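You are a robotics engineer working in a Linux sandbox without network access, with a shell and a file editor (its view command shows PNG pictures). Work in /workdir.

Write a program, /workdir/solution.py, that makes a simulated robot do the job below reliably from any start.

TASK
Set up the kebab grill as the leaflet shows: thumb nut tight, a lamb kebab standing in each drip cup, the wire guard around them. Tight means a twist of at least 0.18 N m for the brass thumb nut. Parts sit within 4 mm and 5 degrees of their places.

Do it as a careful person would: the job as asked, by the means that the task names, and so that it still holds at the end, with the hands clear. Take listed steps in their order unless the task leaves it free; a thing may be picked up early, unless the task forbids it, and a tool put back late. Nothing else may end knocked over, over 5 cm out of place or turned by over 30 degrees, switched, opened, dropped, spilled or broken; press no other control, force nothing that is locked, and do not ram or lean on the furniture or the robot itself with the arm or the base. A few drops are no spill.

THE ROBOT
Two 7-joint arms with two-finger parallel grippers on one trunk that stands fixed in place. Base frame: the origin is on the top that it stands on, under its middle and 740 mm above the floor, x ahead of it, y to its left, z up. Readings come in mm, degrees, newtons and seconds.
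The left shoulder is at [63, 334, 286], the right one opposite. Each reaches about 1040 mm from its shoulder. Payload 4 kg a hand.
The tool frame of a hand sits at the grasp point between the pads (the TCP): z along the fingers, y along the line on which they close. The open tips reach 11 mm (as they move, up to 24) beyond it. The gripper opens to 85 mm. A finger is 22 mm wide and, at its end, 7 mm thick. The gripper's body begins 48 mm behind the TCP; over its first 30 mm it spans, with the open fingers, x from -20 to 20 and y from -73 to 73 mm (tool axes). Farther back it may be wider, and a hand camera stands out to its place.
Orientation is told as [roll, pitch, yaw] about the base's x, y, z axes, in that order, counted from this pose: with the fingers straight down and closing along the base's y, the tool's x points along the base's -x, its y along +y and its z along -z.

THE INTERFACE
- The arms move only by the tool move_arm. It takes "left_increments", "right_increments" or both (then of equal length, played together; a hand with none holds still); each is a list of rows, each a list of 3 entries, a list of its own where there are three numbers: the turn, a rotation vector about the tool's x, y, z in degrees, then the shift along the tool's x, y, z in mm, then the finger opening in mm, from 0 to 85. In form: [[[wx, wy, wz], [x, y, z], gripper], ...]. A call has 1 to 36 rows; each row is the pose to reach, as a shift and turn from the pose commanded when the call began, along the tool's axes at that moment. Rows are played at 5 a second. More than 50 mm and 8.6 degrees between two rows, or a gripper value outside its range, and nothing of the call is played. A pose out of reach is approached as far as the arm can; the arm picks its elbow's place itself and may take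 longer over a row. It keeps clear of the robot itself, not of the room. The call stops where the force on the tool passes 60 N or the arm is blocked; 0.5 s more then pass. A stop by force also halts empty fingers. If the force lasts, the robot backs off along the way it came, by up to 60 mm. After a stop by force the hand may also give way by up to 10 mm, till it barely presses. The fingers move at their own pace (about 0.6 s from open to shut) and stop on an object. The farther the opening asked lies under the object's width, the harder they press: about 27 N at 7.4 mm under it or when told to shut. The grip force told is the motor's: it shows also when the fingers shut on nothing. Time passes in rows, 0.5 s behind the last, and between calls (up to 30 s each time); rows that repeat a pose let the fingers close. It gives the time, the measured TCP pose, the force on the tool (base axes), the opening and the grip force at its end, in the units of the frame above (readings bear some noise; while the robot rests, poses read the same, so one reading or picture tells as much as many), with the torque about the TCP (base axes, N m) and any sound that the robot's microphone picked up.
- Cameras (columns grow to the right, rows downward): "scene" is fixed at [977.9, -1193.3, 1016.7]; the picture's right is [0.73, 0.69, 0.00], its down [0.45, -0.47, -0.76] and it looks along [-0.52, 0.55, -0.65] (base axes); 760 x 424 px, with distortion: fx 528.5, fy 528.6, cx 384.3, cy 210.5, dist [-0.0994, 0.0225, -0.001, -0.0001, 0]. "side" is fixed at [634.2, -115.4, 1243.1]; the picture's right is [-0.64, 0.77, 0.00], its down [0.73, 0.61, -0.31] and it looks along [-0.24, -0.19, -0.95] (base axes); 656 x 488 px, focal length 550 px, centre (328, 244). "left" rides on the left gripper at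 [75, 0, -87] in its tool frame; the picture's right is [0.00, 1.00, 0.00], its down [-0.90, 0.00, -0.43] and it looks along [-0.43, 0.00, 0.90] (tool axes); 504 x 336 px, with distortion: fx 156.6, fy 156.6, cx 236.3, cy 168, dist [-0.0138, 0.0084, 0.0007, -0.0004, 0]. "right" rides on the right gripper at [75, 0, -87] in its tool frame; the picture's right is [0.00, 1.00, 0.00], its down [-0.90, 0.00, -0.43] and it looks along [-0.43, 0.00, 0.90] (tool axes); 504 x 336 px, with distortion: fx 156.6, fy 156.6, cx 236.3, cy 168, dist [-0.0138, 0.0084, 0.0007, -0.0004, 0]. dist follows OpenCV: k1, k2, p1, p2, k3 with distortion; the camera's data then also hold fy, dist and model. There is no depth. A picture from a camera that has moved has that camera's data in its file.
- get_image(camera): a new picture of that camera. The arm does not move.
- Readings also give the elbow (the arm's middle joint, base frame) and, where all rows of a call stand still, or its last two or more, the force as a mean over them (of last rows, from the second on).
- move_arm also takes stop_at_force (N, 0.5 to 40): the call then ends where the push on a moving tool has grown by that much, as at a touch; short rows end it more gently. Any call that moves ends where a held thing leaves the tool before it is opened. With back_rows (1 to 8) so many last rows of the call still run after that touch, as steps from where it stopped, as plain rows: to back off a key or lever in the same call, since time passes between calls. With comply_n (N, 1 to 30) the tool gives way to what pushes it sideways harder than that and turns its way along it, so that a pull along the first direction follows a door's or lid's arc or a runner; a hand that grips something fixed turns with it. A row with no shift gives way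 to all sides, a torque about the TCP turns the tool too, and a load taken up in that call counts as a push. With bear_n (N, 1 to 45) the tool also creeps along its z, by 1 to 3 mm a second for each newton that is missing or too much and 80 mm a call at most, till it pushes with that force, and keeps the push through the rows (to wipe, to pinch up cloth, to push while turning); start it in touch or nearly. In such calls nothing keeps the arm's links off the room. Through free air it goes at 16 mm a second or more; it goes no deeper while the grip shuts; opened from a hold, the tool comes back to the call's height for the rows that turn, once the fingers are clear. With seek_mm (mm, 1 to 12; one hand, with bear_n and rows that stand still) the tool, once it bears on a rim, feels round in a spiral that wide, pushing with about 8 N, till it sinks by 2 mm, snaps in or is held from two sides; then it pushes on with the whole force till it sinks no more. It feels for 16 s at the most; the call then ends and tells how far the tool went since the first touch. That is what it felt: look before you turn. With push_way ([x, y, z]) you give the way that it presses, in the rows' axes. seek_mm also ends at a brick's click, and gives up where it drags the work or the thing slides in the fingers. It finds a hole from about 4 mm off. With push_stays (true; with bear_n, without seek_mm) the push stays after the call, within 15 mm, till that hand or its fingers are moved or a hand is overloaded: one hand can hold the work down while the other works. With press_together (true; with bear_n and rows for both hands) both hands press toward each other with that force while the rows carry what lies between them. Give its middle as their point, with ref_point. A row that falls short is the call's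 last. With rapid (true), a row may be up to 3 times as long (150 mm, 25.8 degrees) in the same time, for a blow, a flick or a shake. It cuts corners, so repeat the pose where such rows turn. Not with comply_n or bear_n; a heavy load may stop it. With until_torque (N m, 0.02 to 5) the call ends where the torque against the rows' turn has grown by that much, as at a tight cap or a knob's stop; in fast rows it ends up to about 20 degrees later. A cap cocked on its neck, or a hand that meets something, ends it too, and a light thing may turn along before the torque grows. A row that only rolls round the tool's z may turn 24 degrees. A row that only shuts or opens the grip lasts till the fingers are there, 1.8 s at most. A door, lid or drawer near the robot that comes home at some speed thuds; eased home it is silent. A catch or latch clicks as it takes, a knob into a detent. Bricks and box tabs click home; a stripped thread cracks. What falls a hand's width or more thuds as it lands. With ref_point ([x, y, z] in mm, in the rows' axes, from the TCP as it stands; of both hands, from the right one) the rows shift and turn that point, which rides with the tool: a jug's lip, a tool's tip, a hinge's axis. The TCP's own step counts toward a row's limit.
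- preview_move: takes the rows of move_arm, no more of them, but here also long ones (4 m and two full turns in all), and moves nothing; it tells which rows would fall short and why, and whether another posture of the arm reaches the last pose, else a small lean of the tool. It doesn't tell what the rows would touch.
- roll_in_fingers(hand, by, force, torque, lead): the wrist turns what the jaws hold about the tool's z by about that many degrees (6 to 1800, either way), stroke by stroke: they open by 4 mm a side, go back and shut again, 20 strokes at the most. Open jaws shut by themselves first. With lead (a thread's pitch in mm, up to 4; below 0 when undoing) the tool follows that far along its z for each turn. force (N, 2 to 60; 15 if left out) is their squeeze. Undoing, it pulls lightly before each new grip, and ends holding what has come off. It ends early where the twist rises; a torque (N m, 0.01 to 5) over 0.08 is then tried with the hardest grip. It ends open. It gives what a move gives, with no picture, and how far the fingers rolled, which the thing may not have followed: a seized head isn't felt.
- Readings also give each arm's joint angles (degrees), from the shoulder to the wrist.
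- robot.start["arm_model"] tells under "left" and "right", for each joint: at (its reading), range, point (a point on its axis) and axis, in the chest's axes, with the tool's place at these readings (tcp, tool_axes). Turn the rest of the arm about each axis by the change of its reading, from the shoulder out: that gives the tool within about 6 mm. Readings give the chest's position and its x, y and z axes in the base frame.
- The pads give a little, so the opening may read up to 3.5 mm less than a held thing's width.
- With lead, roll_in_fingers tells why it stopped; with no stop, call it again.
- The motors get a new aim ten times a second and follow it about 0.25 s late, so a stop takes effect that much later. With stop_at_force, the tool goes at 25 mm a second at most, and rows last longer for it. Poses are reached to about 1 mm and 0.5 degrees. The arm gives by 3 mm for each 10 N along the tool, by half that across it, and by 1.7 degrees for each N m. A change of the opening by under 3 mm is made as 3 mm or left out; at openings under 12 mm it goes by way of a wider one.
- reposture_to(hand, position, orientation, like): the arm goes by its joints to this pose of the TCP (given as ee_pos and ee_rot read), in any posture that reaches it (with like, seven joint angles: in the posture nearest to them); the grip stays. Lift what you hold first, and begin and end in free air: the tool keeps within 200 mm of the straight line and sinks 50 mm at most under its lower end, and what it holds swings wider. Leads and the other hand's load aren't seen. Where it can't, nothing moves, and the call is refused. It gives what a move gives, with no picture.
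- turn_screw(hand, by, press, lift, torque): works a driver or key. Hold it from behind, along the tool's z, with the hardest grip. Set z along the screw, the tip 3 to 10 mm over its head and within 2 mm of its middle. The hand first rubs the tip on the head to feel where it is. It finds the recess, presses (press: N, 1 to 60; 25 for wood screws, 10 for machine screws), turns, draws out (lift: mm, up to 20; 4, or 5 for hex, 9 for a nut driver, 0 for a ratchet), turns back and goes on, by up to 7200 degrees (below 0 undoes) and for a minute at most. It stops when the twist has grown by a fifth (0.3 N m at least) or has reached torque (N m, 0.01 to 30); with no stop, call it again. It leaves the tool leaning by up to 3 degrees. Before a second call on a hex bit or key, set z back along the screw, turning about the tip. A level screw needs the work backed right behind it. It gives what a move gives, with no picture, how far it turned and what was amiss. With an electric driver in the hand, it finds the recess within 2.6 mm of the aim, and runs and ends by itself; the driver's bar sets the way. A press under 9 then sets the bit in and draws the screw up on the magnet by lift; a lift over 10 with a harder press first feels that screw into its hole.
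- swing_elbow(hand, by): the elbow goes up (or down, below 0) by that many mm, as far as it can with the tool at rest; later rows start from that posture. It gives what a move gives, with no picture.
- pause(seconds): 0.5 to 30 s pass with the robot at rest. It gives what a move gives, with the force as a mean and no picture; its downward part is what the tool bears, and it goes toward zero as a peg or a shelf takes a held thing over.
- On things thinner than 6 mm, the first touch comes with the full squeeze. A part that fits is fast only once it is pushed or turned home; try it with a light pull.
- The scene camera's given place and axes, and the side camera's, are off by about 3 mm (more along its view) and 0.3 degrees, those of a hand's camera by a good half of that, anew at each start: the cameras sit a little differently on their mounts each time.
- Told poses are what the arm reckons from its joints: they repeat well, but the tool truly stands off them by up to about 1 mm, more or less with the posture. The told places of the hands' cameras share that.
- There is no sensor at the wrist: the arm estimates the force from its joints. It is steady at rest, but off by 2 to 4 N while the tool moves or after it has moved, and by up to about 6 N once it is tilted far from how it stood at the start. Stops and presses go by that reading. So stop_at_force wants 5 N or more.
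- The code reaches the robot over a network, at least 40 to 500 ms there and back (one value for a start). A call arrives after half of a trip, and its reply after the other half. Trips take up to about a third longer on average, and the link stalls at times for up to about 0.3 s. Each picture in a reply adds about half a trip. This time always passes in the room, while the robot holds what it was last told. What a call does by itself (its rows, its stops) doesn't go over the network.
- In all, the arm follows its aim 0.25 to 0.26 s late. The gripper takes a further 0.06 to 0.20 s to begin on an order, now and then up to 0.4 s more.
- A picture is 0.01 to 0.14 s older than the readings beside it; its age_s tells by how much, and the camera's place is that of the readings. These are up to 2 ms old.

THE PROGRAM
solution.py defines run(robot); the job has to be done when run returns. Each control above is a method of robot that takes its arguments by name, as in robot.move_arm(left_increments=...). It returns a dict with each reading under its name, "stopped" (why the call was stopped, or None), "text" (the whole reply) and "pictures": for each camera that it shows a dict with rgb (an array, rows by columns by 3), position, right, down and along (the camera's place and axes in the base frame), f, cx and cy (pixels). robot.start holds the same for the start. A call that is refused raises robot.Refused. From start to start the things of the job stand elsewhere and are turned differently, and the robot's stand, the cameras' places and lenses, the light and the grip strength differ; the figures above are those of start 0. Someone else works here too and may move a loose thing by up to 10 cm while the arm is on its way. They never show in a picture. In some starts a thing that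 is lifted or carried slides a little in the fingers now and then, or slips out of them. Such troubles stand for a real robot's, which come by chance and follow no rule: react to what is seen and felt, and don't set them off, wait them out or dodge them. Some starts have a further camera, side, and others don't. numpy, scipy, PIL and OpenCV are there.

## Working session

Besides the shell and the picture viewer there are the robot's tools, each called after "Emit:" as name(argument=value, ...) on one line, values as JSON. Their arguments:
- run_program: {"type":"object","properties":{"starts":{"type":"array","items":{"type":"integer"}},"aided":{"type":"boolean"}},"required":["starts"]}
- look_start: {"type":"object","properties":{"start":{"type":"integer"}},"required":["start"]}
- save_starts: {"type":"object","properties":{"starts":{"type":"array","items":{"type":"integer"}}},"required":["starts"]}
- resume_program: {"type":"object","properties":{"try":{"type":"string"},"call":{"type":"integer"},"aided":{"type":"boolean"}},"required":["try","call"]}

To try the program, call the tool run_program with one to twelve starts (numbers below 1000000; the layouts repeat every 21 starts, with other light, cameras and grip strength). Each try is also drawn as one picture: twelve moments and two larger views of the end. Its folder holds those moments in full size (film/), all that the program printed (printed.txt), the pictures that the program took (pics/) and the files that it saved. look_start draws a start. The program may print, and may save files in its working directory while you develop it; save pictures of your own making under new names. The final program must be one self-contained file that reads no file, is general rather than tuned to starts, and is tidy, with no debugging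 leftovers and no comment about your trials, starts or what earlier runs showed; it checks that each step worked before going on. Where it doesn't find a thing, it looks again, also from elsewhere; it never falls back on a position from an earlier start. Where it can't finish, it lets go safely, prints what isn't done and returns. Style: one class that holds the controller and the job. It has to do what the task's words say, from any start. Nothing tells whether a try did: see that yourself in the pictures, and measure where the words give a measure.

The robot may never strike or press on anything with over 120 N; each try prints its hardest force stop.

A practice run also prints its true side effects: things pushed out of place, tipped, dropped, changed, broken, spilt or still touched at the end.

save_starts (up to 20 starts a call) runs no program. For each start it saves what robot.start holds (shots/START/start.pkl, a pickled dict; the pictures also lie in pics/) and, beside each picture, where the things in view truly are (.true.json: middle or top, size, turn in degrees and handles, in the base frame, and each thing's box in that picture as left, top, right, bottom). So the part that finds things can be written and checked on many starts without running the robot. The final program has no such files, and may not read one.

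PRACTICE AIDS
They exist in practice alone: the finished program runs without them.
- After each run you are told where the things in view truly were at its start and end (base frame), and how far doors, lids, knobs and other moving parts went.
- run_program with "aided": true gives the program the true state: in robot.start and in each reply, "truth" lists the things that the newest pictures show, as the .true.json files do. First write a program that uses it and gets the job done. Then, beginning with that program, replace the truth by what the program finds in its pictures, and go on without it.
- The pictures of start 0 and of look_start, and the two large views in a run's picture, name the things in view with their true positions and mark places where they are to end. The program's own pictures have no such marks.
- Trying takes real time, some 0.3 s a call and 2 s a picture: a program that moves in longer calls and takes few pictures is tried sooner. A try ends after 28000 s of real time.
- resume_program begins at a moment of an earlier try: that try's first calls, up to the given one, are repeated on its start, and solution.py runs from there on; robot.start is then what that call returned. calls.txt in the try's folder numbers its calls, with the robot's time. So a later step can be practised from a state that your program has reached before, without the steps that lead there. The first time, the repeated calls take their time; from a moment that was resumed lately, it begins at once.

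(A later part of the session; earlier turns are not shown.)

```bash
cd /workdir && cat dev/src/4_find.py dev/src/5_parts.py dev/src/5_zfallen.py
```

```text
    # ---------------------------------------------------------------- finding the grill

    @classmethod
    def hue(cls, view, name):
        """How much each pixel looks like the named stuff."""
        if not hasattr(view, name):
            red, green, blue = np.moveaxis(cls.blur(view.rgb, .6), -1, 0)
            if name == 'orange':
                value = np.clip((red - blue) / (red + 12) - .45, 0, .3) / .3 * (green > .25 * red) * (green < .68 * red)
            elif name == 'brass':
                value = np.minimum((red + green) / 2 - blue, 2 * (green - blue)) / (green + 40)
            elif name == 'seat':
                shine = green - .3 * red - .4 * blue
                value = np.tanh((shine - cls.blur(shine, 2.5)) / (.3 * cls.blur(green, 4.) + 5))
            elif name == 'meat':
                value = np.clip((red - green) / (red + 12) - .35, 0, .2) / .2 * (green < 1.15 * blue + 4)
            elif name == 'pale':
                value = np.tanh(2 * np.log((red + green + 20) / (np.median(red + green) + 20)) - 8 * np.maximum(blue / (red + 5) - .85, 0))
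            elif name == 'black':
                value = np.clip((1.15 * np.median(red) - red) / (.5 * np.median(red)), 0, 1)
            elif name == 'green':
                value = np.clip((green - red) / (green + 12) * 4 + .3, 0, 1) * (green > blue)
            elif name == 'steel':
                value = np.log(blue + 12)
            elif name == 'warmth':
                value = (red - blue) / (red + blue + 20)
            else:
                value = np.log(red + green + blue + 30)
            setattr(view, name, value.astype(np.float32))
        return getattr(view, name)

    def spot_grill(self, views):
        """The likeliest place of the base, an orange rim round a dark plate, and how well it shows."""
        grid = np.stack(np.meshgrid(np.arange(0., 900., 10.), np.arange(-1100., 1100., 10.), [0.]), -1).reshape(-1, 1, 3)
        around = self.flat(np.arange(0., 360., 15.))
        total = np.zeros(len(grid))
        for view in views:
            orange = self.blur(self.hue(view, 'orange'), 1.)
            rim, plate, outside = (self.sample(orange, self.project(view, grid + radius * around + z * UP)).mean(axis=1)
                                   for radius, z in ((102., 36.), (42., PLATE_Z), (150., 20.)))
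            total += np.maximum(rim - plate - outside, 0)
        return grid[total.argmax(), 0], total.max()

    def seat_score(self, view, seats):
        """How well a brass ring shows at each of the given seats."""
        rings = seats[..., None, :] + SEAT_RADIUS * self.flat(np.arange(0., 360., 12.)) + SEAT_Z * UP
        return self.sample(self.hue(view, 'seat') * self.in_sight(view), self.project(view, rings)).mean(axis=-1)

    def fit_seats(self, views, spread):
        """The middle of the ring of seats and the bearing of one of them, near where they are taken to be."""
        free = [seat for seat in range(SEATS) if seat not in self.cups]
        base = np.linalg.inv(self.frame(self.grill, self.spin(self.front)))

        def score(trials):
            grills, fronts = self.grill + trials * [1, 1, 0], self.front + trials[:, 2]
            total = -.01 * ((trials / spread) ** 2).sum(axis=1)
            for view in views:
                if free:
                    total += self.seat_score(view, self.seats(grills, fronts)[:, free]).sum(axis=1) / len(views)
                for cup in self.cups.values():
                    total += self.match(view, 'cup', self.frame(grills, self.spin(fronts)) @ base @ cup.pose, .7) / len(views)
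            return total

        best, top = self.climb(score, np.zeros(3), spread, 12, 80 if spread[0] < 5 else 400)
        return self.grill + best * [1, 1, 0], self.front + best[2], top

    def track(self, views):
        """Follow the base and what is on it, for it is light and easily pushed. Returns how well it shows."""
        grill, front, shows = self.fit_seats(views, [2., 2., 1.])
        if shows < 1.5:
            grill, front, shows = max((grill, front, shows + .3), self.fit_seats(views, [12., 12., 8.]), key=lambda fit: fit[2])
        if shows > 1.:
            change = self.frame(grill, self.spin(front)) @ np.linalg.inv(self.frame(self.grill, self.spin(self.front)))
            for part in self.parts:
                part.pose = change @ part.pose if part.placed else part.pose
            self.grill, self.front = grill, front
        return shows

    def seen_seats(self, view, seats):
        """Each seat where the picture has it, and how well it shows."""
        fits = [self.climb(lambda trials: self.seat_score(view, np.c_[trials, 0 * trials[:, 0]]), seat[:2], [1., 1.], 7, 48)
                for seat in seats]
        return np.array([[*best, 0.] for best, _ in fits]), np.array([top for _, top in fits])

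    def calibrate(self, hand, views):
        """Find how the hand's camera sits on its mount from pictures of the seats, the wrist turned between them."""
        marks = []
        for view in views:
            seats, shows = self.seen_seats(view, self.seats(*self.fit_seats([view], [2., 2., 1.5])[:2]))
            good = shows > .7 * np.median(shows)
            marks.append((view, good, self.project(view, seats[good] + SEAT_Z * UP)))

        def misfit(guess):
            mount = self.frame(guess[:3], self.turn(guess[3:6]))
            seats = self.seats(self.grill + [*guess[6:8], 0.], self.front + guess[8]) + SEAT_Z * UP
            errors = [self.lens(view, self.apply(np.linalg.inv(view.told @ mount), seats[good])) - pixels
                      for view, good, pixels in marks]
            return np.concatenate([np.vstack(errors).ravel() / .3, guess[:3] / 1.5, guess[3:6] / .15])

        result = optimize.least_squares(misfit, np.zeros(9), loss='soft_l1')
        best = result.x
        self.mount[hand] = self.frame(best[:3], self.turn(best[3:6]))
        self.grill, self.front = self.grill + [*best[6:8], 0.], self.front + best[8]

    # ---------------------------------------------------------------- finding the round parts

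    def edges(self, view, soft=0.):
        """For each pixel the direction of the edge there, as its doubled angle, scaled by its clarity."""
        if not hasattr(view, 'edges'):
            logs = np.log(self.blur(view.rgb, .7) + 15)
            layers = 2.5 * logs - 1.5 * logs.mean(axis=-1, keepdims=True)
            x, y = cv2.Scharr(layers, -1, 1, 0) / 32, cv2.Scharr(layers, -1, 0, 1) / 32
            xx, yy, xy = (x * x).sum(-1), (y * y).sum(-1), (x * y).sum(-1)
            scale = self.in_sight(view) / (1.5 * self.blur(xx + yy, 2.) + .4 * (xx + yy) + .003)
            view.edges = {0.: np.dstack([(yy - xx) * scale, -2 * xy * scale])}
        if soft not in view.edges:
            view.edges[soft] = self.blur(view.edges[0.], soft) * (1 + soft / 2)
        return view.edges[soft]

    def along(self, view, pixels, tangents, soft):
        """How well edges of the picture run through the pixels in the given directions."""
        field, (x, y) = self.sample(self.edges(view, soft), pixels), np.moveaxis(tangents, -1, 0)
        return (field[..., 0] * (x * x - y * y) + field[..., 1] * 2 * x * y) / (x * x + y * y + 1e-6)

    def match(self, view, kind, poses, soft=0.):
        """How well a part of this kind shows at each of the poses, from 0 to about 1."""
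        marks = MARKS[kind]
        local = (np.linalg.inv(view.pose) @ poses).astype(np.float32)
        eye = np.linalg.inv(local)[:, :3, 3]

        def seen(points):
            return self.lens(view, self.apply(local, points.astype(np.float32)))

        total = np.zeros(len(poses))
        for radius, height, weight in marks.rims:
            around = self.flat(np.linspace(0., 360., int(12 + radius), endpoint=False))
            pixels = seen(radius * around + height * UP)
            values = self.along(view, pixels, np.roll(pixels, 1, axis=1) - np.roll(pixels, -1, axis=1), soft)
            if weight < 0:
                values *= 2 * (eye @ around.T > radius)
            total += abs(weight) * values.mean(axis=1)
        if marks.hole:
            height, inner, outer, weight = marks.hole
            around = self.flat(np.arange(0., 360., 45.))
            hole, wall = (self.sample(self.hue(view, 'light'), seen(radius * around + height * UP)) for radius in (inner, outer))
            shown = self.sample(self.in_sight(view), seen(outer * around + height * UP)).min(axis=1)
            total += weight * shown * np.tanh((wall - hole) / .3).mean(axis=1)
        if marks.sides:
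            radius, low, high, weight = marks.sides
            graze = np.degrees(np.arccos(np.minimum(radius / np.hypot(eye[:, 0], eye[:, 1]), 1.)))
            for side in (-1, 1):
                pixels = seen(radius * self.flat(self.bearing(eye) + side * graze)[:, None]
                              + np.linspace(low, high, 16)[:, None] * UP)
                total += weight / 2 * self.along(view, pixels, np.gradient(pixels, axis=1), soft).mean(axis=1) * (graze > 0)
        return total

    def nudged(self, pose, pivot, changes):
        """The pose shifted by changes[:3] and turned by changes[3:] about the point `pivot` up its axis."""
        centre = pose[:3, 3] + pivot * pose[:3, 2]
        axes = self.turn(changes[..., 3:]) @ pose[:3, :3]
        return self.frame(centre + changes[..., :3] - pivot * axes[..., 2], axes)

    def measure(self, kind, pose):
        """The way of matching that suits a part at this pose."""
        if kind in ('tube', 'guard') or pose[2, 2] > .7:
            return self.match
        return self.stripes if kind == 'kebab' else self.outline

    def fit(self, views, kind, pose, freedoms, soft=0., rounds=12, count=100, measure=None):
        """The best match near `pose`; the rows of `freedoms` are the likely shifts and turns."""
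        freedoms, measure = np.array(freedoms, float), measure or self.measure(kind, pose)
        pivot = MARKS[kind].rims[0][1] if measure == self.match else SHAPES[kind][-1][2] / 2

        def score(trials):
            poses = self.nudged(pose, pivot, trials @ freedoms)
            return sum(measure(view, kind, poses, soft) for view in views) / len(views) - .004 * (trials ** 2).sum(axis=1)

        best, top = self.climb(score, np.zeros(len(freedoms)), np.ones(len(freedoms)), rounds, count)
        return self.nudged(pose, pivot, best @ freedoms), top

    def refit(self, views, kind, pose, shift=3., lean=16., measure=None):
        """Fit a loose part, first roughly and then finely. Returns its pose and how well it shows."""
        freedoms = np.zeros((5, 6))
        freedoms[:3, :3], freedoms[3:, 3:] = shift * np.eye(3), lean * pose[:3, :2].T
        pose, _ = self.fit(views, kind, pose, freedoms, 1.2, 9, 120, measure)
        return self.fit(views, kind, pose, freedoms / 2.5, 0., 9, 80, measure)

    def sights(self, view, points):
        """How much a picture counts for each point: nothing where it's hidden, more where it's near."""
        shown = self.sample(self.in_sight(view), self.project(view, points)) > .9
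        return shown * (300 / np.linalg.norm(points - view.pose[:3, 3], axis=-1)) ** 3

    def witnesses(self, views, point, most=4):
        """The pictures that show the surroundings of a point best."""
        points = point + 20 * self.flat(np.arange(0., 360., 90.))
        weights = np.array([self.sights(view, points).min() for view in views])
        return [views[index] for index in np.argsort(-weights)[:most] if weights[index] > 0]

    def mapped(self, views, grid, measure):
        """The mean over the pictures of `measure(view, points)` on a grid of points."""
        total, weight = np.zeros(grid.shape[:-1]), np.full(grid.shape[:-1], .3)
        for view in views:
            share = self.sights(view, grid)
            shown = share > .1
            if shown.any():
                total[shown] += share[shown] * measure(view, grid[shown])
                weight[shown] += share[shown]
        return (total / weight).astype(np.float32)

    def disc_map(self, views, grid, radius, stuff=None, sign=1.):
        """How much there seems to be a disc at each point, with more of `stuff` in it than around it."""
        around = radius * self.flat(np.linspace(0., 360., int(14 + radius / 6), endpoint=False))

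        def measure(view, points):
            middle, rim = self.project(view, points[:, None]), self.project(view, points[:, None] + around)
            value = self.along(view, rim, np.roll(rim, 1, axis=1) - np.roll(rim, -1, axis=1), 1.2).mean(axis=1)
            if stuff is None:
                return value
            inside, outside = (self.sample(self.hue(view, stuff), middle + share * (rim - middle)) for share in (.65, 1.35))
            return .6 * value + .4 * np.clip(sign * (inside - outside) / .15, -1, 1).mean(axis=1)

        return self.mapped(views, grid, measure)

    @staticmethod
    def peaks(scores, grid, least, most):
        scores = scores + np.linspace(0, 1e-6, scores.size).reshape(scores.shape)
        spots = np.argwhere((scores == ndimage.maximum_filter(scores, 11)) & (scores > least))
        return [grid[tuple(spot)] for spot in sorted(spots, key=lambda spot: -scores[tuple(spot)])[:most]]

    @staticmethod
    def grid(low, high):
        """Points on the top, 4 mm apart."""
        return np.stack(np.meshgrid(np.arange(low[0], high[0], 4.), np.arange(low[1], high[1], 4.), [0.]), -1)[:, :, 0]

    def mosaic(self, views, grid, stuff):
        return self.mapped(views, grid, lambda view, points: self.sample(self.hue(view, stuff), self.project(view, points)))

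    def slabs(self, image, grid, half, most):
        """The likeliest rectangles that are brighter in the image than their border, as (x, y, yaw)."""
        reach = np.full(2, 4 * (np.hypot(*half) // 4) + 24)
        offsets, yaws, scores = self.grid(-reach, reach + 1), np.arange(0., 180., 7.5), []
        for yaw in yaws:
            beyond = (abs(offsets @ self.spin(yaw))[..., :2] - half).max(axis=-1)
            inside, border = beyond < 0, (beyond > 2) & (beyond < 16)
            scores.append(cv2.filter2D(image, -1, inside / inside.sum() - border / border.sum()))
        return self.peaks(np.max(scores, axis=0), grid + yaws[np.argmax(scores, axis=0), None] * UP, .05, most)

    def find_board(self, views, grid):
        """The board that some of the parts lie on, or None."""
        image = self.mosaic(views, grid + BOARD_Z * UP, 'pale')
        outward = self.flat(np.arange(0., 360., 90.))[:, None]
        border = (outward + np.linspace(-.95, .95, 24)[:, None] * np.cross(UP, outward)) * [*BOARD_HALF, 0.]

        def score(trials):
            poses = self.frame(trials * [1, 1, 0], self.spin(trials[:, 2]))
            inside, outside = (self.sample(image, (self.apply(poses, points.reshape(-1, 3)) - grid[0, 0])[..., :2] / 4)
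                               for points in (border - 3 * outward, border + 3 * outward))
            sides = np.tanh((inside - outside) / .5).reshape(len(trials), 4, -1).mean(axis=2)
            return (sides.mean(axis=1) + sides.min(axis=1)) / 2

        guesses = self.slabs(np.maximum(image, -.15), grid, BOARD_HALF, 4)
        fits = [self.climb(score, guess + [0, 0, turn], [9., 9., 4.], count=240) for guess in guesses for turn in (0, 90)]
        best, top = max(fits, key=lambda fit: fit[1], default=(None, 0.))
        return self.frame(best * [1, 1, 0], self.spin(best[2])) if top > .15 else None

    def roughness(self, views, pose):
        """How uneven the face of a supposed cap looks."""
        points = np.vstack([radius * self.flat(np.arange(0., 360., 20.)) for radius in (8., 12., 16., 20.)])
        slopes = points + UP
        shades = [self.sample(self.hue(view, 'light'), self.project(view, self.apply(pose, points + 14 * UP))) for view in views]
        return np.median([np.std(shade - slopes @ np.linalg.lstsq(slopes, shade)[0]) for shade in shades])

    def identify(self, views, point, kinds=('cup', 'cap', 'ring')):
        """The part whose widest rim is at about `point`; it may lean on something."""
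        views, found = self.witnesses(views, point), []
        for lean in ([0., 0., 0.], *(30 * self.flat(np.arange(0., 360., 90.)))) if views else ():
            for kind in kinds:
                pivot = MARKS[kind].rims[0][1]
                guess = self.nudged(self.frame(point - pivot * UP), pivot, np.r_[0., 0., 0., lean])
                pose, score = self.refit(views, kind, guess, 4., 14.)
                if kind == 'cap':
                    score -= np.clip(3 * (self.roughness(views, pose) - .04), 0, .3)
                found.append(Item(kind=kind, pose=pose, score=score, placed=False))
            found.sort(key=lambda part: -part.score)
            if found[0].score > .66:
                break
            kinds = [part.kind for part in found[:1]]
        return found[0] if found else None

    def find_small(self, views, grid, known=()):
        """The cups, the cap, the ring and the nut, but for those at the known places."""
        found = []
        discs = np.maximum(*(self.disc_map(views, grid + height * UP, 23.5, 'warmth', -1.) for height in (14., 27.)))
        nuts = self.disc_map(views, grid + 21 * UP, 14.5, 'brass')
        for scores, most, kinds in ((discs, 12, ('cup', 'cap', 'ring')), (nuts, 4, ('nut',))):
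            for point in self.peaks(scores, grid + 21 * UP, .45, most):
                if all(np.hypot(*(point - place)[:2]) > 20 for place in known) and np.hypot(*(point - self.grill)[:2]) > 115:
                    found.append(self.identify(views, point, kinds))
        return [part for part in found if part and part.score > .35]

    def find_tube(self, views, grid):
        """The glass tube, standing or lying."""
        apart = np.linalg.norm(grid - self.grill, axis=-1) > 115
        tops = self.peaks(self.disc_map(views, grid + 135 * UP, 22.) * apart, grid + 135 * UP, .25, 3)
        guesses = [self.frame(top - 130 * UP) for top in tops]
        cool = cv2.morphologyEx(self.mosaic(views, grid + 27 * UP, 'warmth'), cv2.MORPH_BLACKHAT, np.ones((17, 17)))
        for x, y, yaw in self.slabs(np.tanh(cool / .1) * apart, grid, (65., 23.), 4):
            guesses.append(self.frame([x, y, 27.] - 65 * self.flat(yaw), self.turn(self.swing(UP, self.flat(yaw)))))
        found = []
        for guess in guesses:
            seen = self.witnesses(views, guess[:3, 3] + 100 * guess[:3, 2])
            if seen:
                pose, score = self.refit(seen, 'tube', guess, 4., 3.)
                found.append(Item(kind='tube', pose=pose, score=score, placed=False))
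        return sorted((part for part in found if part.score > .35), key=lambda part: -part.score)[:1]

    def kebab_score(self, view, poses):
        """How much there seems to be meat under a dark handle at each pose."""
        meat, handle = (self.project(view, self.apply(poses, np.linspace(*span)[:, None] * UP))
                        for span in ((50., 135., 10), (148., 176., 5)))
        return (self.sample(self.hue(view, 'meat'), meat).mean(axis=-1) * self.sample(self.hue(view, 'black'), handle).mean(axis=-1)) ** .5

    def find_kebabs(self, views, grid):
        """The kebabs that stand in their rack."""
        scores = self.mapped(views, grid + 165 * UP, lambda view, points: self.kebab_score(view, self.frame(points - 165 * UP)))
        fits = [self.fit_handle(views, self.frame(point)) for point in self.peaks(scores, grid + BOARD_Z * UP, .15, SEATS + 2)
                if np.hypot(*(point - self.grill)[:2]) > 115]
        return [Item(kind='kebab', pose=pose, score=score, placed=False) for pose, score in fits if score > .55]

    def fit_handle(self, views, pose):
        """An upright kebab with its handle where the pictures have it, and how well that shows."""
        views = self.witnesses(views, pose[:3, 3] + 170 * UP)

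        def score(trials):
            poses = self.shifted(pose, trials * [1, 1, 0])
            total = sum(self.match(view, 'kebab', poses, .7) + self.kebab_score(view, poses) for view in views)
            return total / max(len(views), 1) - .001 * (trials ** 2).sum(axis=1)

        best, top = self.climb(score, np.zeros(3), [4., 4., 0.], 8, 100)
        return self.shifted(pose, best), top

    def fit_guard(self, views, pose, shift=4.):
        """The guard near `pose`, with x toward one of its two black tabs, and how well it shows."""
        pose, score = self.fit(views, 'guard', pose, np.diag([shift, shift, 1., 1., 1., 0.])[:5], 1.)
        poses = pose @ self.frame(axes=self.spin(np.arange(-90., 90.)))
        marks = np.array([(x, y, 145.) for y in (-20., -10., 0., 10., 20.) for x in (-112., -106., 106., 112.)])
        weights = np.repeat([-1.5, 1., 1., 1., -1.5], 4)
        dark = 0.
        for view in views:
            pixels = self.project(view, self.apply(poses, marks))
            cool = np.clip(1 - 8 * self.sample(self.hue(view, 'warmth'), pixels), 0, 1)
            shown = self.sample(self.in_sight(view), pixels).reshape(-1, 5, 4).min(axis=1)
            dark += (self.sample(self.hue(view, 'black'), pixels) * cool * np.tile(shown, 5)) @ weights
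        return poses[ndimage.gaussian_filter1d(dark, 1.5, mode='wrap').argmax()], score

    def find_guard(self, views, grid):
        for point in self.peaks(self.disc_map(views, grid + 148 * UP, GUARD_RADIUS), grid, .3, 1):
            pose, score = self.fit_guard(self.witnesses(views, point + 148 * UP), self.frame(point))
            if score > .35:
                return [Item(kind='guard', pose=pose, score=score, placed=False)]
        return []

    # ---------------------------------------------------------------- finding what has fallen

    def outline(self, view, kind, poses, soft=0.):
        """How well the edges and the hole of a small part show at each of the poses, whichever way up it lies."""
        local = (np.linalg.inv(view.pose) @ poses).astype(np.float32)
        eye = np.linalg.inv(local)[:, None, :3, 3]
        points, steps = [], []
        for radius, low, high in SHAPES[kind]:
            rim = radius * self.flat(np.linspace(0., 360., int(6 + .8 * radius), endpoint=False)) + 0 * eye
            graze = np.degrees(np.arccos(np.minimum(radius / np.hypot(eye[..., 0], eye[..., 1]), 1.)))
            heights = np.linspace(low, high, 5)[1:-1, None] * UP
            points += [rim + low * UP, rim + high * UP]
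            points += [radius * self.flat(self.bearing(eye) + side * graze) + heights for side in (-1, 1)]
            steps += 2 * [np.cross(UP, rim) * 2 * np.pi / rim.shape[1]] + 2 * [0 * (eye + heights) + (high - low) / 3 * UP]
        points, steps = (np.concatenate(rows, axis=1).astype(np.float32) for rows in (points, steps))
        rays, shown = eye - points, True
        nearest = -np.sum((points * rays)[..., :2], -1) / (np.sum(rays[..., :2] ** 2, -1) + 1e-6)
        for radius, low, high in SHAPES[kind]:
            enter, leave = np.sort([(z - points[..., 2]) / rays[..., 2] for z in (low + .3, high - .3)], axis=0)
            passing = points + np.clip(nearest, np.maximum(enter, 0), leave)[..., None] * rays
            shown &= (leave <= 0) | (np.hypot(passing[..., 0], passing[..., 1]) > radius - .3)
        pixels = self.lens(view, self.apply(local, points))
        tangents = self.lens(view, self.apply(local, points + steps / 10)) - pixels
        weights = shown * np.linalg.norm(tangents, axis=-1)
        edges = (weights * self.along(view, pixels, tangents, soft)).sum(axis=1) / (weights.sum(axis=1) + 1e-6)
        height, inner, outer, _ = MARKS[kind].hole
        face = (eye[..., 2:] > height / 2) * height * UP
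        hole, wall = (self.sample(self.hue(view, 'light'), self.lens(view, self.apply(local, radius * self.flat(np.arange(0., 360., 45.)) + face)))
                      for radius in (inner, outer))
        square = (eye[:, 0, 2] - height / 2) / np.linalg.norm(eye[:, 0], axis=1)
        share = .2 * np.clip(2 * (square if kind == 'cup' else abs(square)) - .4, 0, 1)
        body = self.apply(poses, self.part_points(kind))
        sunk = (self.floor(body, -3.) - body[..., 2]).max(axis=1)
        return ((edges + share * np.tanh((wall - hole) / .3).mean(axis=1)) / (1 + .8 * share)
                - .04 * np.clip(sunk - .7, 0, 10) - .01 * np.clip(-sunk - 2, 0, 10))

    def stripes(self, view, kind, poses, soft=0.):
        """How well a kebab shows from the side at each of the poses: its meat, slices, handle and steel tip."""
        foot, axis = poses[:, None, :3, 3], poses[:, None, :3, 2]
        across = np.cross(axis, view.pose[:3, 3] - foot)
        across /= np.linalg.norm(across, axis=-1, keepdims=True)

        def seen(stuff, heights, sides, bulge=0.):
            height, side = (grid.reshape(-1, 1) for grid in np.meshgrid(heights, sides))
            points = foot + height * axis + side * across + bulge * np.cross(across, axis)
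            return self.sample(self.hue(view, stuff), self.project(view, points))

        cubes, tip = 46. + 29. * np.arange(4), np.linspace(3., 27., 5)
        meat = seen('meat', np.r_[cubes - 4, cubes + 4], [-7., 0., 7.], 9.).mean(axis=1) - seen('meat', cubes, [-17., 17.]).mean(axis=1) / 2
        slices = (seen('green', [59., 62.], [-6., 0., 6.], 12.) + np.clip(2 * seen('brass', [117., 120.], [-6., 0., 6.], 12.) - .4, 0, 1)).mean(axis=1) / 2
        handle = seen('black', np.linspace(152., 176., 5), [-3., 3.]).mean(axis=1)
        steel = np.tanh((seen('steel', tip, [0., 0.]) - seen('steel', tip, [-5., 5.])) / .3).mean(axis=1)
        return .35 * meat + .2 * slices + .1 * handle + .15 * steel + .3 * self.match(view, kind, poses, soft) * np.clip(3 * meat, 0, 1)

    def lying(self, kind, middles, axes):
        """Poses of a part with its middle and its axis as given."""
        return self.frame(middles - SHAPES[kind][-1][2] / 2 * axes, self.turn(self.swing(UP, axes)))

    def fit_anyhow(self, views, kind, point, keep):
        """The best pose of a part about a point, whichever way it lies, and how well it shows."""
        measure, chance = self.stripes if kind == 'kebab' else self.outline, np.random.default_rng(0)
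        count = 150 if kind == 'kebab' else 40
        rises = np.linspace(1., -1., count)[:, None] * (.7 if kind == 'kebab' else 1.) + .2 * (kind == 'kebab')
        axes = (self.flat(137.5 * np.arange(count)) * np.sqrt(1 - rises ** 2) + rises * UP)[:, None]
        offsets = chance.normal(0., 4., (count, 30, 3)) + (kind == 'kebab') * chance.uniform(-45., 45., (count, 30, 1)) * axes
        poses = self.lying(kind, point + offsets, axes + 0 * offsets)
        scores = sum(measure(view, kind, poses.reshape(-1, 4, 4), 1.5) for view in views).reshape(count, -1)
        guesses = [poses[index, scores[index].argmax()] for index in np.argsort(-scores.max(axis=1))[:keep]]
        fits = [self.refit(views, kind, guess, *((5., 7.) if kind == 'kebab' else (3., 14.)), measure) for guess in guesses]
        pose = max(fits, key=lambda fit: fit[1])[0]
        fits.append(self.refit(views, kind, self.lying(kind, pose[:3, 3] + SHAPES[kind][-1][2] / 2 * pose[:3, 2], -pose[:3, 2]), 3., 6., measure))
        return max(fits, key=lambda fit: fit[1])
```

```bash
cd /workdir && cat dev/src/6_scene.py dev/src/7_job.py
```

```text
    # ---------------------------------------------------------------- knowing the scene

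    def find_grill(self, views):
        """Spot the base from afar, then find its seats from above."""
        for _ in range(3):
            self.grill = self.spot_grill(views)[0]
            self.area = self.area or (self.grill[0] - 150, self.grill[1] - 560, self.grill[1] + 560)
            above = self.look(self.grill + PLATE_Z * UP, 340., heading=0.)
            if above:
                self.grill = self.spot_grill(views + above)[0]
                self.grill, front, shows = self.fit_seats(above, [15., 15., 15.])
                self.front = self.wrap(front, 360 / SEATS)
                if shows > 1.4:
                    return
            for hand in HANDS:
                self.rest(hand)
            views = [self.snap(camera) for camera in self.robot.start['pictures']]
            self.area = None
        raise RuntimeError('the base of the grill was not found')

    def check_camera(self, hand):
        offset = (self.grill - self.shoulder[hand]) * [1, 1, 0]
        radius, azimuth = np.linalg.norm(offset), self.bearing(offset)
        spot = self.shoulder[hand] * [1, 1, 0] + np.clip(radius, 270, 580) * self.flat(azimuth) + 255 * UP
        views = [self.snap(hand) for spin in (-120, -40, 40, 120)
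                 if radius < 760 and self.travel(hand, self.frame(spot, self.facing(azimuth + spin)))]
        if len(views) > 2:
            self.calibrate(hand, views)

    def survey(self, shift=0.):
        """Look over the top on both sides of the grill and note all loose parts."""
        views = []
        for index, y in enumerate((-490., -330., -170., 170., 330., 490.)[::1 if self.busy == 'right' else -1]):
            for x in (-70., 110.)[::(-1) ** index]:
                views += self.look(self.grill + [x, y + shift, 0.], 350., heading=2 * shift)
        grid = self.grid(self.grill + [-260, -660, 0], self.grill + [270, 660, 0])
        self.board = self.board or self.find_board(views, grid)
        tall = self.view_rack(self.find_kebabs(views, grid)) + self.find_guard(views, grid)
        found = tall + self.find_small(views, grid, [part.pose[:3, 3] for part in tall]) + self.find_tube(views, grid)
        self.parts = [part for part in self.parts if part.placed]
        self.note(found)

    def view_rack(self, kebabs):
        """All the kebabs that stand with the given ones; they hide each other, so look from four sides."""
        if not kebabs:
            return []
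        feet = np.array([part.pose[:3, 3] for part in sorted(kebabs, key=lambda part: -part.score)])
        feet = feet[np.linalg.norm(feet - feet[0], axis=1) < 200]
        middle = (feet.min(axis=0) + feet.max(axis=0)) / 2
        views = [view for side in ([-45, -75, 0], [45, -75, 0], [45, 75, 0], [-45, 75, 0]) for view in self.look(middle + side, 350., heading=0.)]
        return self.find_kebabs(views, self.grid(middle - 170, middle + 170)) if views else kebabs

    def note(self, found):
        """Add parts to the scene, the clearest first, unless another one is there already."""
        for part in sorted(found, key=lambda part: -part.score):
            if all(np.linalg.norm(self.middle(part) - self.middle(other)) > 22 for other in self.parts):
                self.parts.append(part)
                x, y, _ = self.middle(part)
                self.area = (min(self.area[0], x), min(self.area[1], y), max(self.area[2], y))

    def search(self, point):
        """Look round a point, and note anew what lies there."""
        point = point * [1, 1, 0]
        views = [view for heading, side in ((0., 45.), (90., -45.)) for view in self.look(point + [0, side, 0], 300., heading=heading)]
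        grid = self.grid(point - 170, point + 170)
        found = self.find_small(views, grid)
        found += self.find_tube(views, grid) if self.wanted('tube') else []
        found += self.find_guard(views, grid) if not self.loose('guard') else []
        self.parts = [part for part in self.parts if part.placed or part.kind in ('kebab', 'guard')
                      or np.hypot(*(self.middle(part) - point)[:2]) > 130
                      or any(self.match(view, part.kind, part.pose[None], 1.)[0] > .35 for view in views)]
        self.note(found)

    @staticmethod
    def middle(part):
        return part.pose[:3, 3] + SHAPES[part.kind][-1][2] / 2 * part.pose[:3, 2]

    def wanted(self, kind):
        """How many parts of a kind are still to be placed."""
        return (SEATS if kind in ('cup', 'kebab') else 1) - sum(part.placed and part.kind == kind for part in self.parts)

    def loose(self, kind):
        parts = [part for part in self.parts if part.kind == kind and not part.placed]
        return sorted(parts, key=lambda part: -part.score)[:self.wanted(kind)]

    def forget(self, part):
        self.parts = [other for other in self.parts if other is not part]

    def examine(self, part, views):
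        """Fit a part anew in close pictures. Returns whether they all show it."""
        kind = part.kind
        if kind == 'kebab' and part.pose[2, 2] > .5:
            part.pose, score = self.fit_handle(views, part.pose)
            return score > .45
        if kind == 'guard':
            part.pose, _ = self.fit_guard(views, part.pose, 3.)
        else:
            part.pose, _ = self.refit(views, kind, part.pose, 3., 2. if kind == 'tube' else 12.)
        if part.pose[2, 2] > .9:
            self.level(part, views)
        return min(self.shows([view], kind, part.pose) for view in views) > .3

    def shows(self, views, kind, pose):
        return sum(self.match(view, kind, pose[None], .7)[0] for view in views) / len(views)

    def level(self, part, views):
        """Take a part to stand flat, unless the pictures clearly have it leaning on something."""
        pose = self.nudged(part.pose, MARKS[part.kind].rims[0][1], np.r_[0., 0., 0., self.swing(part.pose[:3, 2], UP)])
        radius = SHAPES[part.kind][0][0]
        floors = {float(self.floor(pose[:3, 3], grow)) for grow in (-radius - 2, radius + 8 * (part.kind == 'cap') + 2)}
        flats = [self.fit(views, part.kind, self.shifted(pose, (floor - pose[2, 3]) * UP), np.eye(6)[:2] * 2, 0., 8, 48)[0]
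                 for floor in floors]
        flat = max(flats, key=lambda flat: self.shows(views, part.kind, flat))
        doubt = .3 if part.kind in ('tube', 'guard') else .12 if len(floors) == 1 else .06
        if self.shows(views, part.kind, flat) > self.shows(views, part.kind, part.pose) - doubt:
            part.pose = flat

    # ---------------------------------------------------------------- taking a part

    def goal(self, kind, seat=None):
        place = PLACES[kind]
        foot = self.grill if seat is None else self.seats(self.grill, self.front)[seat]
        if kind == 'kebab':
            foot = self.cups[seat].pose[:3, 3] * [1, 1, 0]
        return Item(pose=self.frame(foot + place.z * UP), drop=place.drop, entry=place.entry, seat=seat, final=True)

    def resting_places(self, part):
        """Free level spots among the parts, the nearest to `part` first."""
        back, right, _ = self.area
        spots = self.grid((back + 40, right + 40), self.grill + [170, 0, 0])[::10, ::10].reshape(-1, 3)
        free = self.distance(spots[:, None] + 15 * UP, self.posts(HANDS[0], part)) > 50
        spots = spots[free & (self.floor(spots, 32.) == self.floor(spots, -32.))]
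        spots[:, 2] = self.floor(spots)
        order = np.argsort(np.linalg.norm(spots - (part.pose[:3, 3] + self.grill) / 2, axis=1))
        return [Item(pose=self.frame(spot), drop=45., entry=2., seat=None, final=False) for spot in spots[order]]

    def choose(self, kind, goal):
        """A loose part, where to bring it next and how; by way of a resting place if no grip serves both ends."""
        options = []
        for part in self.loose(kind):
            ends = [part.pose]
            if kind == 'tube' and part.pose[2, 2] < .5:
                ends.append(part.pose @ self.frame(130 * UP, self.turn([180., 0., 0.])))
            for part.pose in ends:
                options.append((part, part.pose, goal, self.plan(part, goal) if len(ends) == 1 else None))
            if options[-1][-1] and options[-1][-1].score > 9:
                break
        for part, pose, _, _ in [] if any(option[-1] for option in options) else list(options):
            for spot in self.resting_places(part)[:24:2] if kind not in ('kebab', 'guard') else ():
                part.pose = spot.pose
                onward = self.plan(part, goal)
                part.pose = pose
                options.append((part, pose, spot, onward and self.plan(part, spot)))
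                if options[-1][-1]:
                    break
            if options[-1][-1]:
                break
        options = [option for option in options if option[-1]]
        if not options:
            raise RuntimeError(f'no hand gets a grip on a {kind}')
        part, part.pose, goal, plan = max(options, key=lambda option: option[-1].score)
        return part, goal, plan

    def holds(self, hand, kind):
        return abs(self.now[hand + '_opening'] - GRIPS[kind].width - .5) < 3.5

    def take(self, part, goal, plan):
        """Look closely, grip and lift. Returns the plan that was followed, or None if the part wasn't there."""
        kind, hand = part.kind, plan.hand
        height = SHAPES[kind][-1][2]
        top = self.middle(part) + max(part.pose[2, 2] * height / 2, 10.) * UP
        views = self.look(top, 170. + (50 if kind == 'guard' or part.pose[2, 2] < .5 else 0), (hand,), self.bearing(plan.pick[:3, 0]),
                          20. * (kind == 'kebab'))
        planned = part.pose
        if views and not self.examine(part, views):
            return None
        if np.abs(self.apply(part.pose - planned, self.part_points(kind))).max() > 4:
            plan, planned = self.plan(part, goal, (hand,)), part.pose
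        self.opening[hand] = self.gap[hand] = GRIPS[kind].gap
        if plan is None or not self.travel(hand, self.shifted(plan.pick, 65 * UP)):
            raise RuntimeError(f'there is no clear way to the {kind}')
        views.append(self.snap(hand))
        if not self.examine(part, views):
            return None
        pick = part.pose @ np.linalg.inv(planned) @ plan.pick
        away = UP - pick[2, 1] * pick[:3, 1]
        near = self.shifted(pick, 28 * away)
        self.move(hand, near, 12., stop_at_force=9)
        self.settle(hand, near)
        self.move(hand, self.shifted(self.aim[hand], -28 * away), 4., stop_at_force=8)
        if np.linalg.norm(self.pose(hand)[:3, 3] - pick[:3, 3]) < 4:
            self.fingers(hand, GRIPS[kind].shut)
            if self.holds(hand, kind):
                self.lift(hand, part)
                return plan
            self.fingers(hand, GRIPS[kind].gap)
        self.move(hand, self.shifted(self.aim[hand], 65 * away), 20.)
        return None

    def lift(self, hand, part):
        """Note how the part sits between the pads, and raise it."""
        tool = self.pose(hand)
        hold = np.linalg.inv(tool) @ part.pose
        if part.kind != 'guard':
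            axis = hold[:3, 2] * [1, 0, 1] / np.hypot(hold[0, 2], hold[2, 2])
            hold = self.nudged(hold, GRIPS[part.kind].low, np.r_[0., 0., 0., self.swing(hold[:3, 2], axis)])
            hold[1, 3] = 0.
        part.hold, self.load[hand] = hold, part
        self.rise(hand, 75.)
        if not self.holds(hand, part.kind):
            raise RuntimeError(f'the {part.kind} slipped out')
        if part.kind == 'kebab' and part.pose[2, 2] > .5:
            self.find_tip(hand, part, tool)

    def find_tip(self, hand, part, tool):
        """A kebab leans in its rack; the hole that it has left tells where its tip is in the grip."""
        view = self.snap(hand)
        offsets = np.stack(np.meshgrid(np.arange(-11., 11.1, .5), np.arange(-11., 11.1, .5), [0.]), -1).reshape(-1, 3)
        spots = part.pose[:3, 3] * [1, 1, 0] + RACK_Z * UP + offsets[np.linalg.norm(offsets, axis=1) < 11]
        around = self.flat(np.arange(0., 360., 45.))
        hole, rim = (self.sample(self.hue(view, 'light'), self.project(view, spots[:, None] + radius * around)) for radius in (.7, 6.))
        depth = np.quantile(rim, .25, axis=1) - hole.mean(axis=1)
        part.hole = spots[depth.argmax()] if depth.max() > .15 else None
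        if part.hole is not None:
            top = part.pose[:3, 3] + 180 * UP
            axis = np.linalg.solve(tool[:3, :3], top - part.hole) * [1, 0, 1]
            part.hold = self.nudged(part.hold, 180., np.r_[0., 0., 0., self.swing(part.hold[:3, 2], axis / np.linalg.norm(axis))])

    # ---------------------------------------------------------------- placing a part

    def plumb(self, tool, hold, foot):
        """The tool pose near `tool` that has the held part upright with its foot at `foot`."""
        axes = (tool @ hold)[:3, :3]
        return self.frame(foot, self.turn(self.swing(axes[:, 2], UP)) @ axes) @ np.linalg.inv(hold)

    def refit_hold(self, part, view):
        """See how the part sits in the fingers now; the picture tells little along its line of sight."""
        if part.kind == 'kebab':
            return
        pose, side, none = view.tool @ part.hold, view.tool[:3, 1], np.zeros(3)
        ray = pose[:3, 3] + MARKS[part.kind].rims[0][1] * pose[:3, 2] - view.pose[:3, 3]
        across = np.cross(side, ray / np.linalg.norm(ray))
        shifts = [np.r_[2.5 * across, none], np.r_[.5 * side, none]]
        turns = shifts + [np.r_[none, 5 * side]]
        if part.kind == 'guard':
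            turns = np.diag([2., 2., 2., 2., 2., 1.])
        (shifted, score), (turned, better) = (
            self.fit([view], part.kind, self.fit([view], part.kind, pose, freedoms, 1., 8)[0], np.array(freedoms) / 2, 0., 8)
            for freedoms in (shifts, turns))
        doubt = 0. if part.kind in ('tube', 'guard') else .1
        part.hold = np.linalg.inv(view.tool) @ (turned if better > score + doubt else shifted)

    def target(self, kind, goal, view):
        """Where the picture has the foot of a part's place."""
        if not goal.final:
            return goal.pose[:3, 3]
        self.track([view])
        return self.goal(kind, goal.seat).pose[:3, 3]

    def height(self, hand, goal):
        """How far the foot of the held part is over its place."""
        return (self.pose(hand) @ self.load[hand].hold)[2, 3] - goal.pose[2, 3]

    def lower(self, hand, goal, height, step):
        """Let the held part down to `height` over its place, or till it bears. Returns whether it does."""
        stopped = self.move(hand, self.shifted(self.aim[hand], (height - self.height(hand, goal)) * UP), step, stop_at_force=7)
        if not self.holds(hand, self.load[hand].kind):
            raise RuntimeError(f'the {self.load[hand].kind} slipped out')
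        return stopped

    def feel_in(self, hand):
        """Feel round for the hole or the rim under the held part."""
        self.play(hand, np.array([self.aim[hand]] * 3), bear_n=8, seek_mm=4, push_way=(-self.aim[hand][2, :3]).tolist())
        self.aim[hand] = self.pose(hand)

    def touch(self, hand, goal, pose):
        """Bring the held part over the tool pose `pose` and let it down. Returns its height then."""
        over = self.shifted(pose, max(self.height(hand, goal), goal.entry + 7) * UP)
        self.move(hand, self.shifted(self.aim[hand], (over[2, 3] - self.aim[hand][2, 3]) * UP), 10.)
        self.move(hand, over, 10.)
        self.settle(hand, over, 1.)
        if self.height(hand, goal) < goal.entry + 9 or not self.lower(hand, goal, goal.entry + 7, 10.):
            self.settle(hand, self.shifted(pose, (goal.entry + 7) * UP))
            self.lower(hand, goal, -8., 2.5 if goal.entry > 50 else 1.4)
        return self.height(hand, goal)

    def insert(self, hand, part, goal):
        """Aim the held part by a picture and let it down. Returns whether it went all the way."""
        for _ in range(3):
            view = self.snap(hand)
            self.refit_hold(part, view)
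            pose = self.plumb(self.aim[hand], part.hold, self.target(part.kind, goal, view))
            depth = PLACES[part.kind].slack
            if part.kind == 'nut' and goal.final:
                depth = self.touch(hand, goal, self.shifted(pose, 4.5 * pose[:3, 1])) - 1.4
            if self.touch(hand, goal, pose) > depth and goal.final:
                self.feel_in(hand)
                self.lower(hand, goal, -8., 2.5 if goal.entry > 50 else 1.4)
            if self.height(hand, goal) < depth:
                return True
            self.move(hand, self.shifted(self.aim[hand], 18 * UP), 10.)
        return False

    def release(self, hand, part):
        part.pose = self.pose(hand) @ part.hold
        self.fingers(hand, GRIPS[part.kind].width + 12)
        self.load[hand] = None

    def put(self, part, goal, plan):
        """Bring the held part to its goal, let go and see that it's there."""
        hand = plan.hand
        if not self.travel(hand, self.plumb(plan.put, part.hold, goal.pose[:3, 3] + goal.drop * UP)):
            raise RuntimeError(f'there is no clear way for the {part.kind}')
        if not self.insert(hand, part, goal):
            raise RuntimeError(f'the {part.kind} does not go into its place')
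        self.release(hand, part)
        if part.kind == 'nut' and goal.final:
            self.tighten(hand, part)
        self.rise(hand, 50.)
        part.placed = goal.final and self.seated(part, goal)
        if part.placed and part.kind == 'cup':
            self.cups[goal.seat] = part

    def seated(self, part, goal):
        """Whether a look from above shows the part in its place."""
        kind = part.kind
        top = goal.pose[:3, 3] + SHAPES[kind][-1][2] * UP
        views = self.look(top, 260. if kind in ('ring', 'cup') else 200., slant=20. * (kind == 'kebab'))
        if not views:
            return True
        self.track(views)
        place = self.goal(kind, goal.seat).pose
        if kind == 'kebab':
            handle, score = self.fit_handle(views, place)
            part.pose = self.nudged(place, 0., np.r_[0., 0., 0., self.swing(UP, (handle[:3, 3] - place[:3, 3]) / 180 + UP)])
            return score > .3
        place[2, 3] = NUT_Z if kind == 'nut' else place[2, 3]
        part.pose, score = self.fit(views, kind, place, np.eye(6)[:2] * 1.5, .7, 8, 48)
        return score > .3 and np.linalg.norm(part.pose[:3, 3] - place[:3, 3]) < 4.5

    def tighten(self, hand, nut):
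        """Run the nut down its stud till it takes the twist twice in a row, and turn the wrist back."""
        self.fingers(hand, GRIPS['nut'].gap)
        poses = self.around(self.frame(nut.pose[:3, 3]), self.grip_frame('nut', 0., 1.))
        pose = poses[np.argmax(poses[:, :3, 1] @ self.aim[hand][:3, 1])]
        self.move(hand, pose, 5.)
        self.settle(hand, pose)
        wrist, stops = self.now[hand + '_joint angles'][6], ''
        while not stops.endswith('xx') and len(stops) < 6:
            self.now = self.robot.roll_in_fingers(hand=hand, by=1080, force=15, torque=NUT_TORQUE, lead=1)
            stops += 'x' if any(word in (self.now['stopped'] or '') for word in ('twist', 'too hard')) else '-'
        self.aim[hand] = self.pose(hand)
        self.opening[hand] = self.gap[hand] = GRIPS['nut'].gap
        self.move(hand, self.shifted(self.aim[hand], 25 * UP), 12.)
        back = np.sign(self.shoulder[hand][1]) * (wrist - self.now[hand + '_joint angles'][6])
        self.play(hand, self.aim[hand] @ self.frame(axes=self.spin(np.linspace(0., back, int(abs(back) / 8) + 2)[1:])))
        nut.pose[2, 3] = NUT_Z
        if not stops.endswith('xx'):
            raise RuntimeError('the nut does not get tight')

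    # ---------------------------------------------------------------- the job

    def recover(self):
        """After a mishap: set down what a hand still holds, or look for what it has lost."""
        for hand in HANDS:
            part = self.load[hand]
            if part and not self.holds(hand, part.kind):
                point = (self.pose(hand) @ part.hold)[:3, 3]
                self.load[hand] = None
                self.forget(part)
                self.fingers(hand, GRIPS[part.kind].gap)
                self.move(hand, self.shifted(self.aim[hand], 40 * UP), 20.)
                self.search(point)
            elif part:
                self.set_aside(hand, part)

    def set_aside(self, hand, part):
        """Put the held part down on a free spot."""
        self.rise(hand, 20.)
        for spot in self.resting_places(part):
            score, pose = self.best_put(hand, part, spot, self.around(spot.pose, np.linalg.inv(part.hold)))
            if score > 0 and self.travel(hand, self.shifted(pose, spot.drop * UP)):
                self.lower(hand, spot, -8., 2.)
                break
        self.release(hand, part)
        self.move(hand, self.shifted(self.aim[hand], 60 * UP), 20.)

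    def install(self, kind, seat=None):
        """Bring one part of a kind to its place, whatever it takes."""
        trouble, wanted = 'it was not found', self.wanted(kind)
        for attempt in range(8):
            try:
                if not self.loose(kind):
                    self.survey(40. * (attempt % 3 - 1))
                    continue
                part, goal, plan = self.choose(kind, self.goal(kind, seat))
                plan = self.take(part, goal, plan)
                if plan:
                    self.put(part, goal, plan)
                if self.wanted(kind) < wanted:
                    return
                if goal.final or not plan:
                    self.forget(part)
                    self.search(self.middle(part))
            except (RuntimeError, self.robot.Refused) as error:
                if str(error) == str(trouble) and not any(self.load.values()):
                    break
                trouble = error
                self.recover()
        raise RuntimeError(f'the {kind} is not in its place: {trouble}')

    def prepare(self):
        """Get the arms ready and learn where everything is, keeping over the tallest part meanwhile."""
        views = [self.view_of(picture, camera) for camera, picture in self.robot.start['pictures'].items()]
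        self.fixtures = [(0., 0., 3000., -1., 195.)]
        for hand in HANDS:
            self.unwind(hand)
        self.find_grill(views)
        for hand in HANDS[::1 if self.busy == 'left' else -1]:
            self.check_camera(hand)
        self.survey()
        self.fixtures = [(*part.pose[:2, 3], 45., -1., RACK_Z) for part in self.loose('kebab')]

    def run(self):
        try:
            self.prepare()
            for kind in ('ring', 'tube', 'cap', 'nut'):
                self.install(kind)
            seats = self.seats(self.grill, self.front)
            order = np.argsort(np.min([np.linalg.norm(seats - spot, axis=1) for spot in self.shoulder.values()], axis=0))
            for seat in order:
                self.install('cup', seat)
            for seat in order:
                self.install('kebab', seat)
            self.install('guard')
        except (RuntimeError, self.robot.Refused) as error:
            print('Not done:', ', '.join(f'{self.wanted(kind)} {kind}' for kind in PLACES if self.wanted(kind)), f'({error})')
        for hand in HANDS:
            with contextlib.suppress(RuntimeError, self.robot.Refused):
                self.rest(hand)


def run(robot):
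    KebabGrill(robot).run()
```

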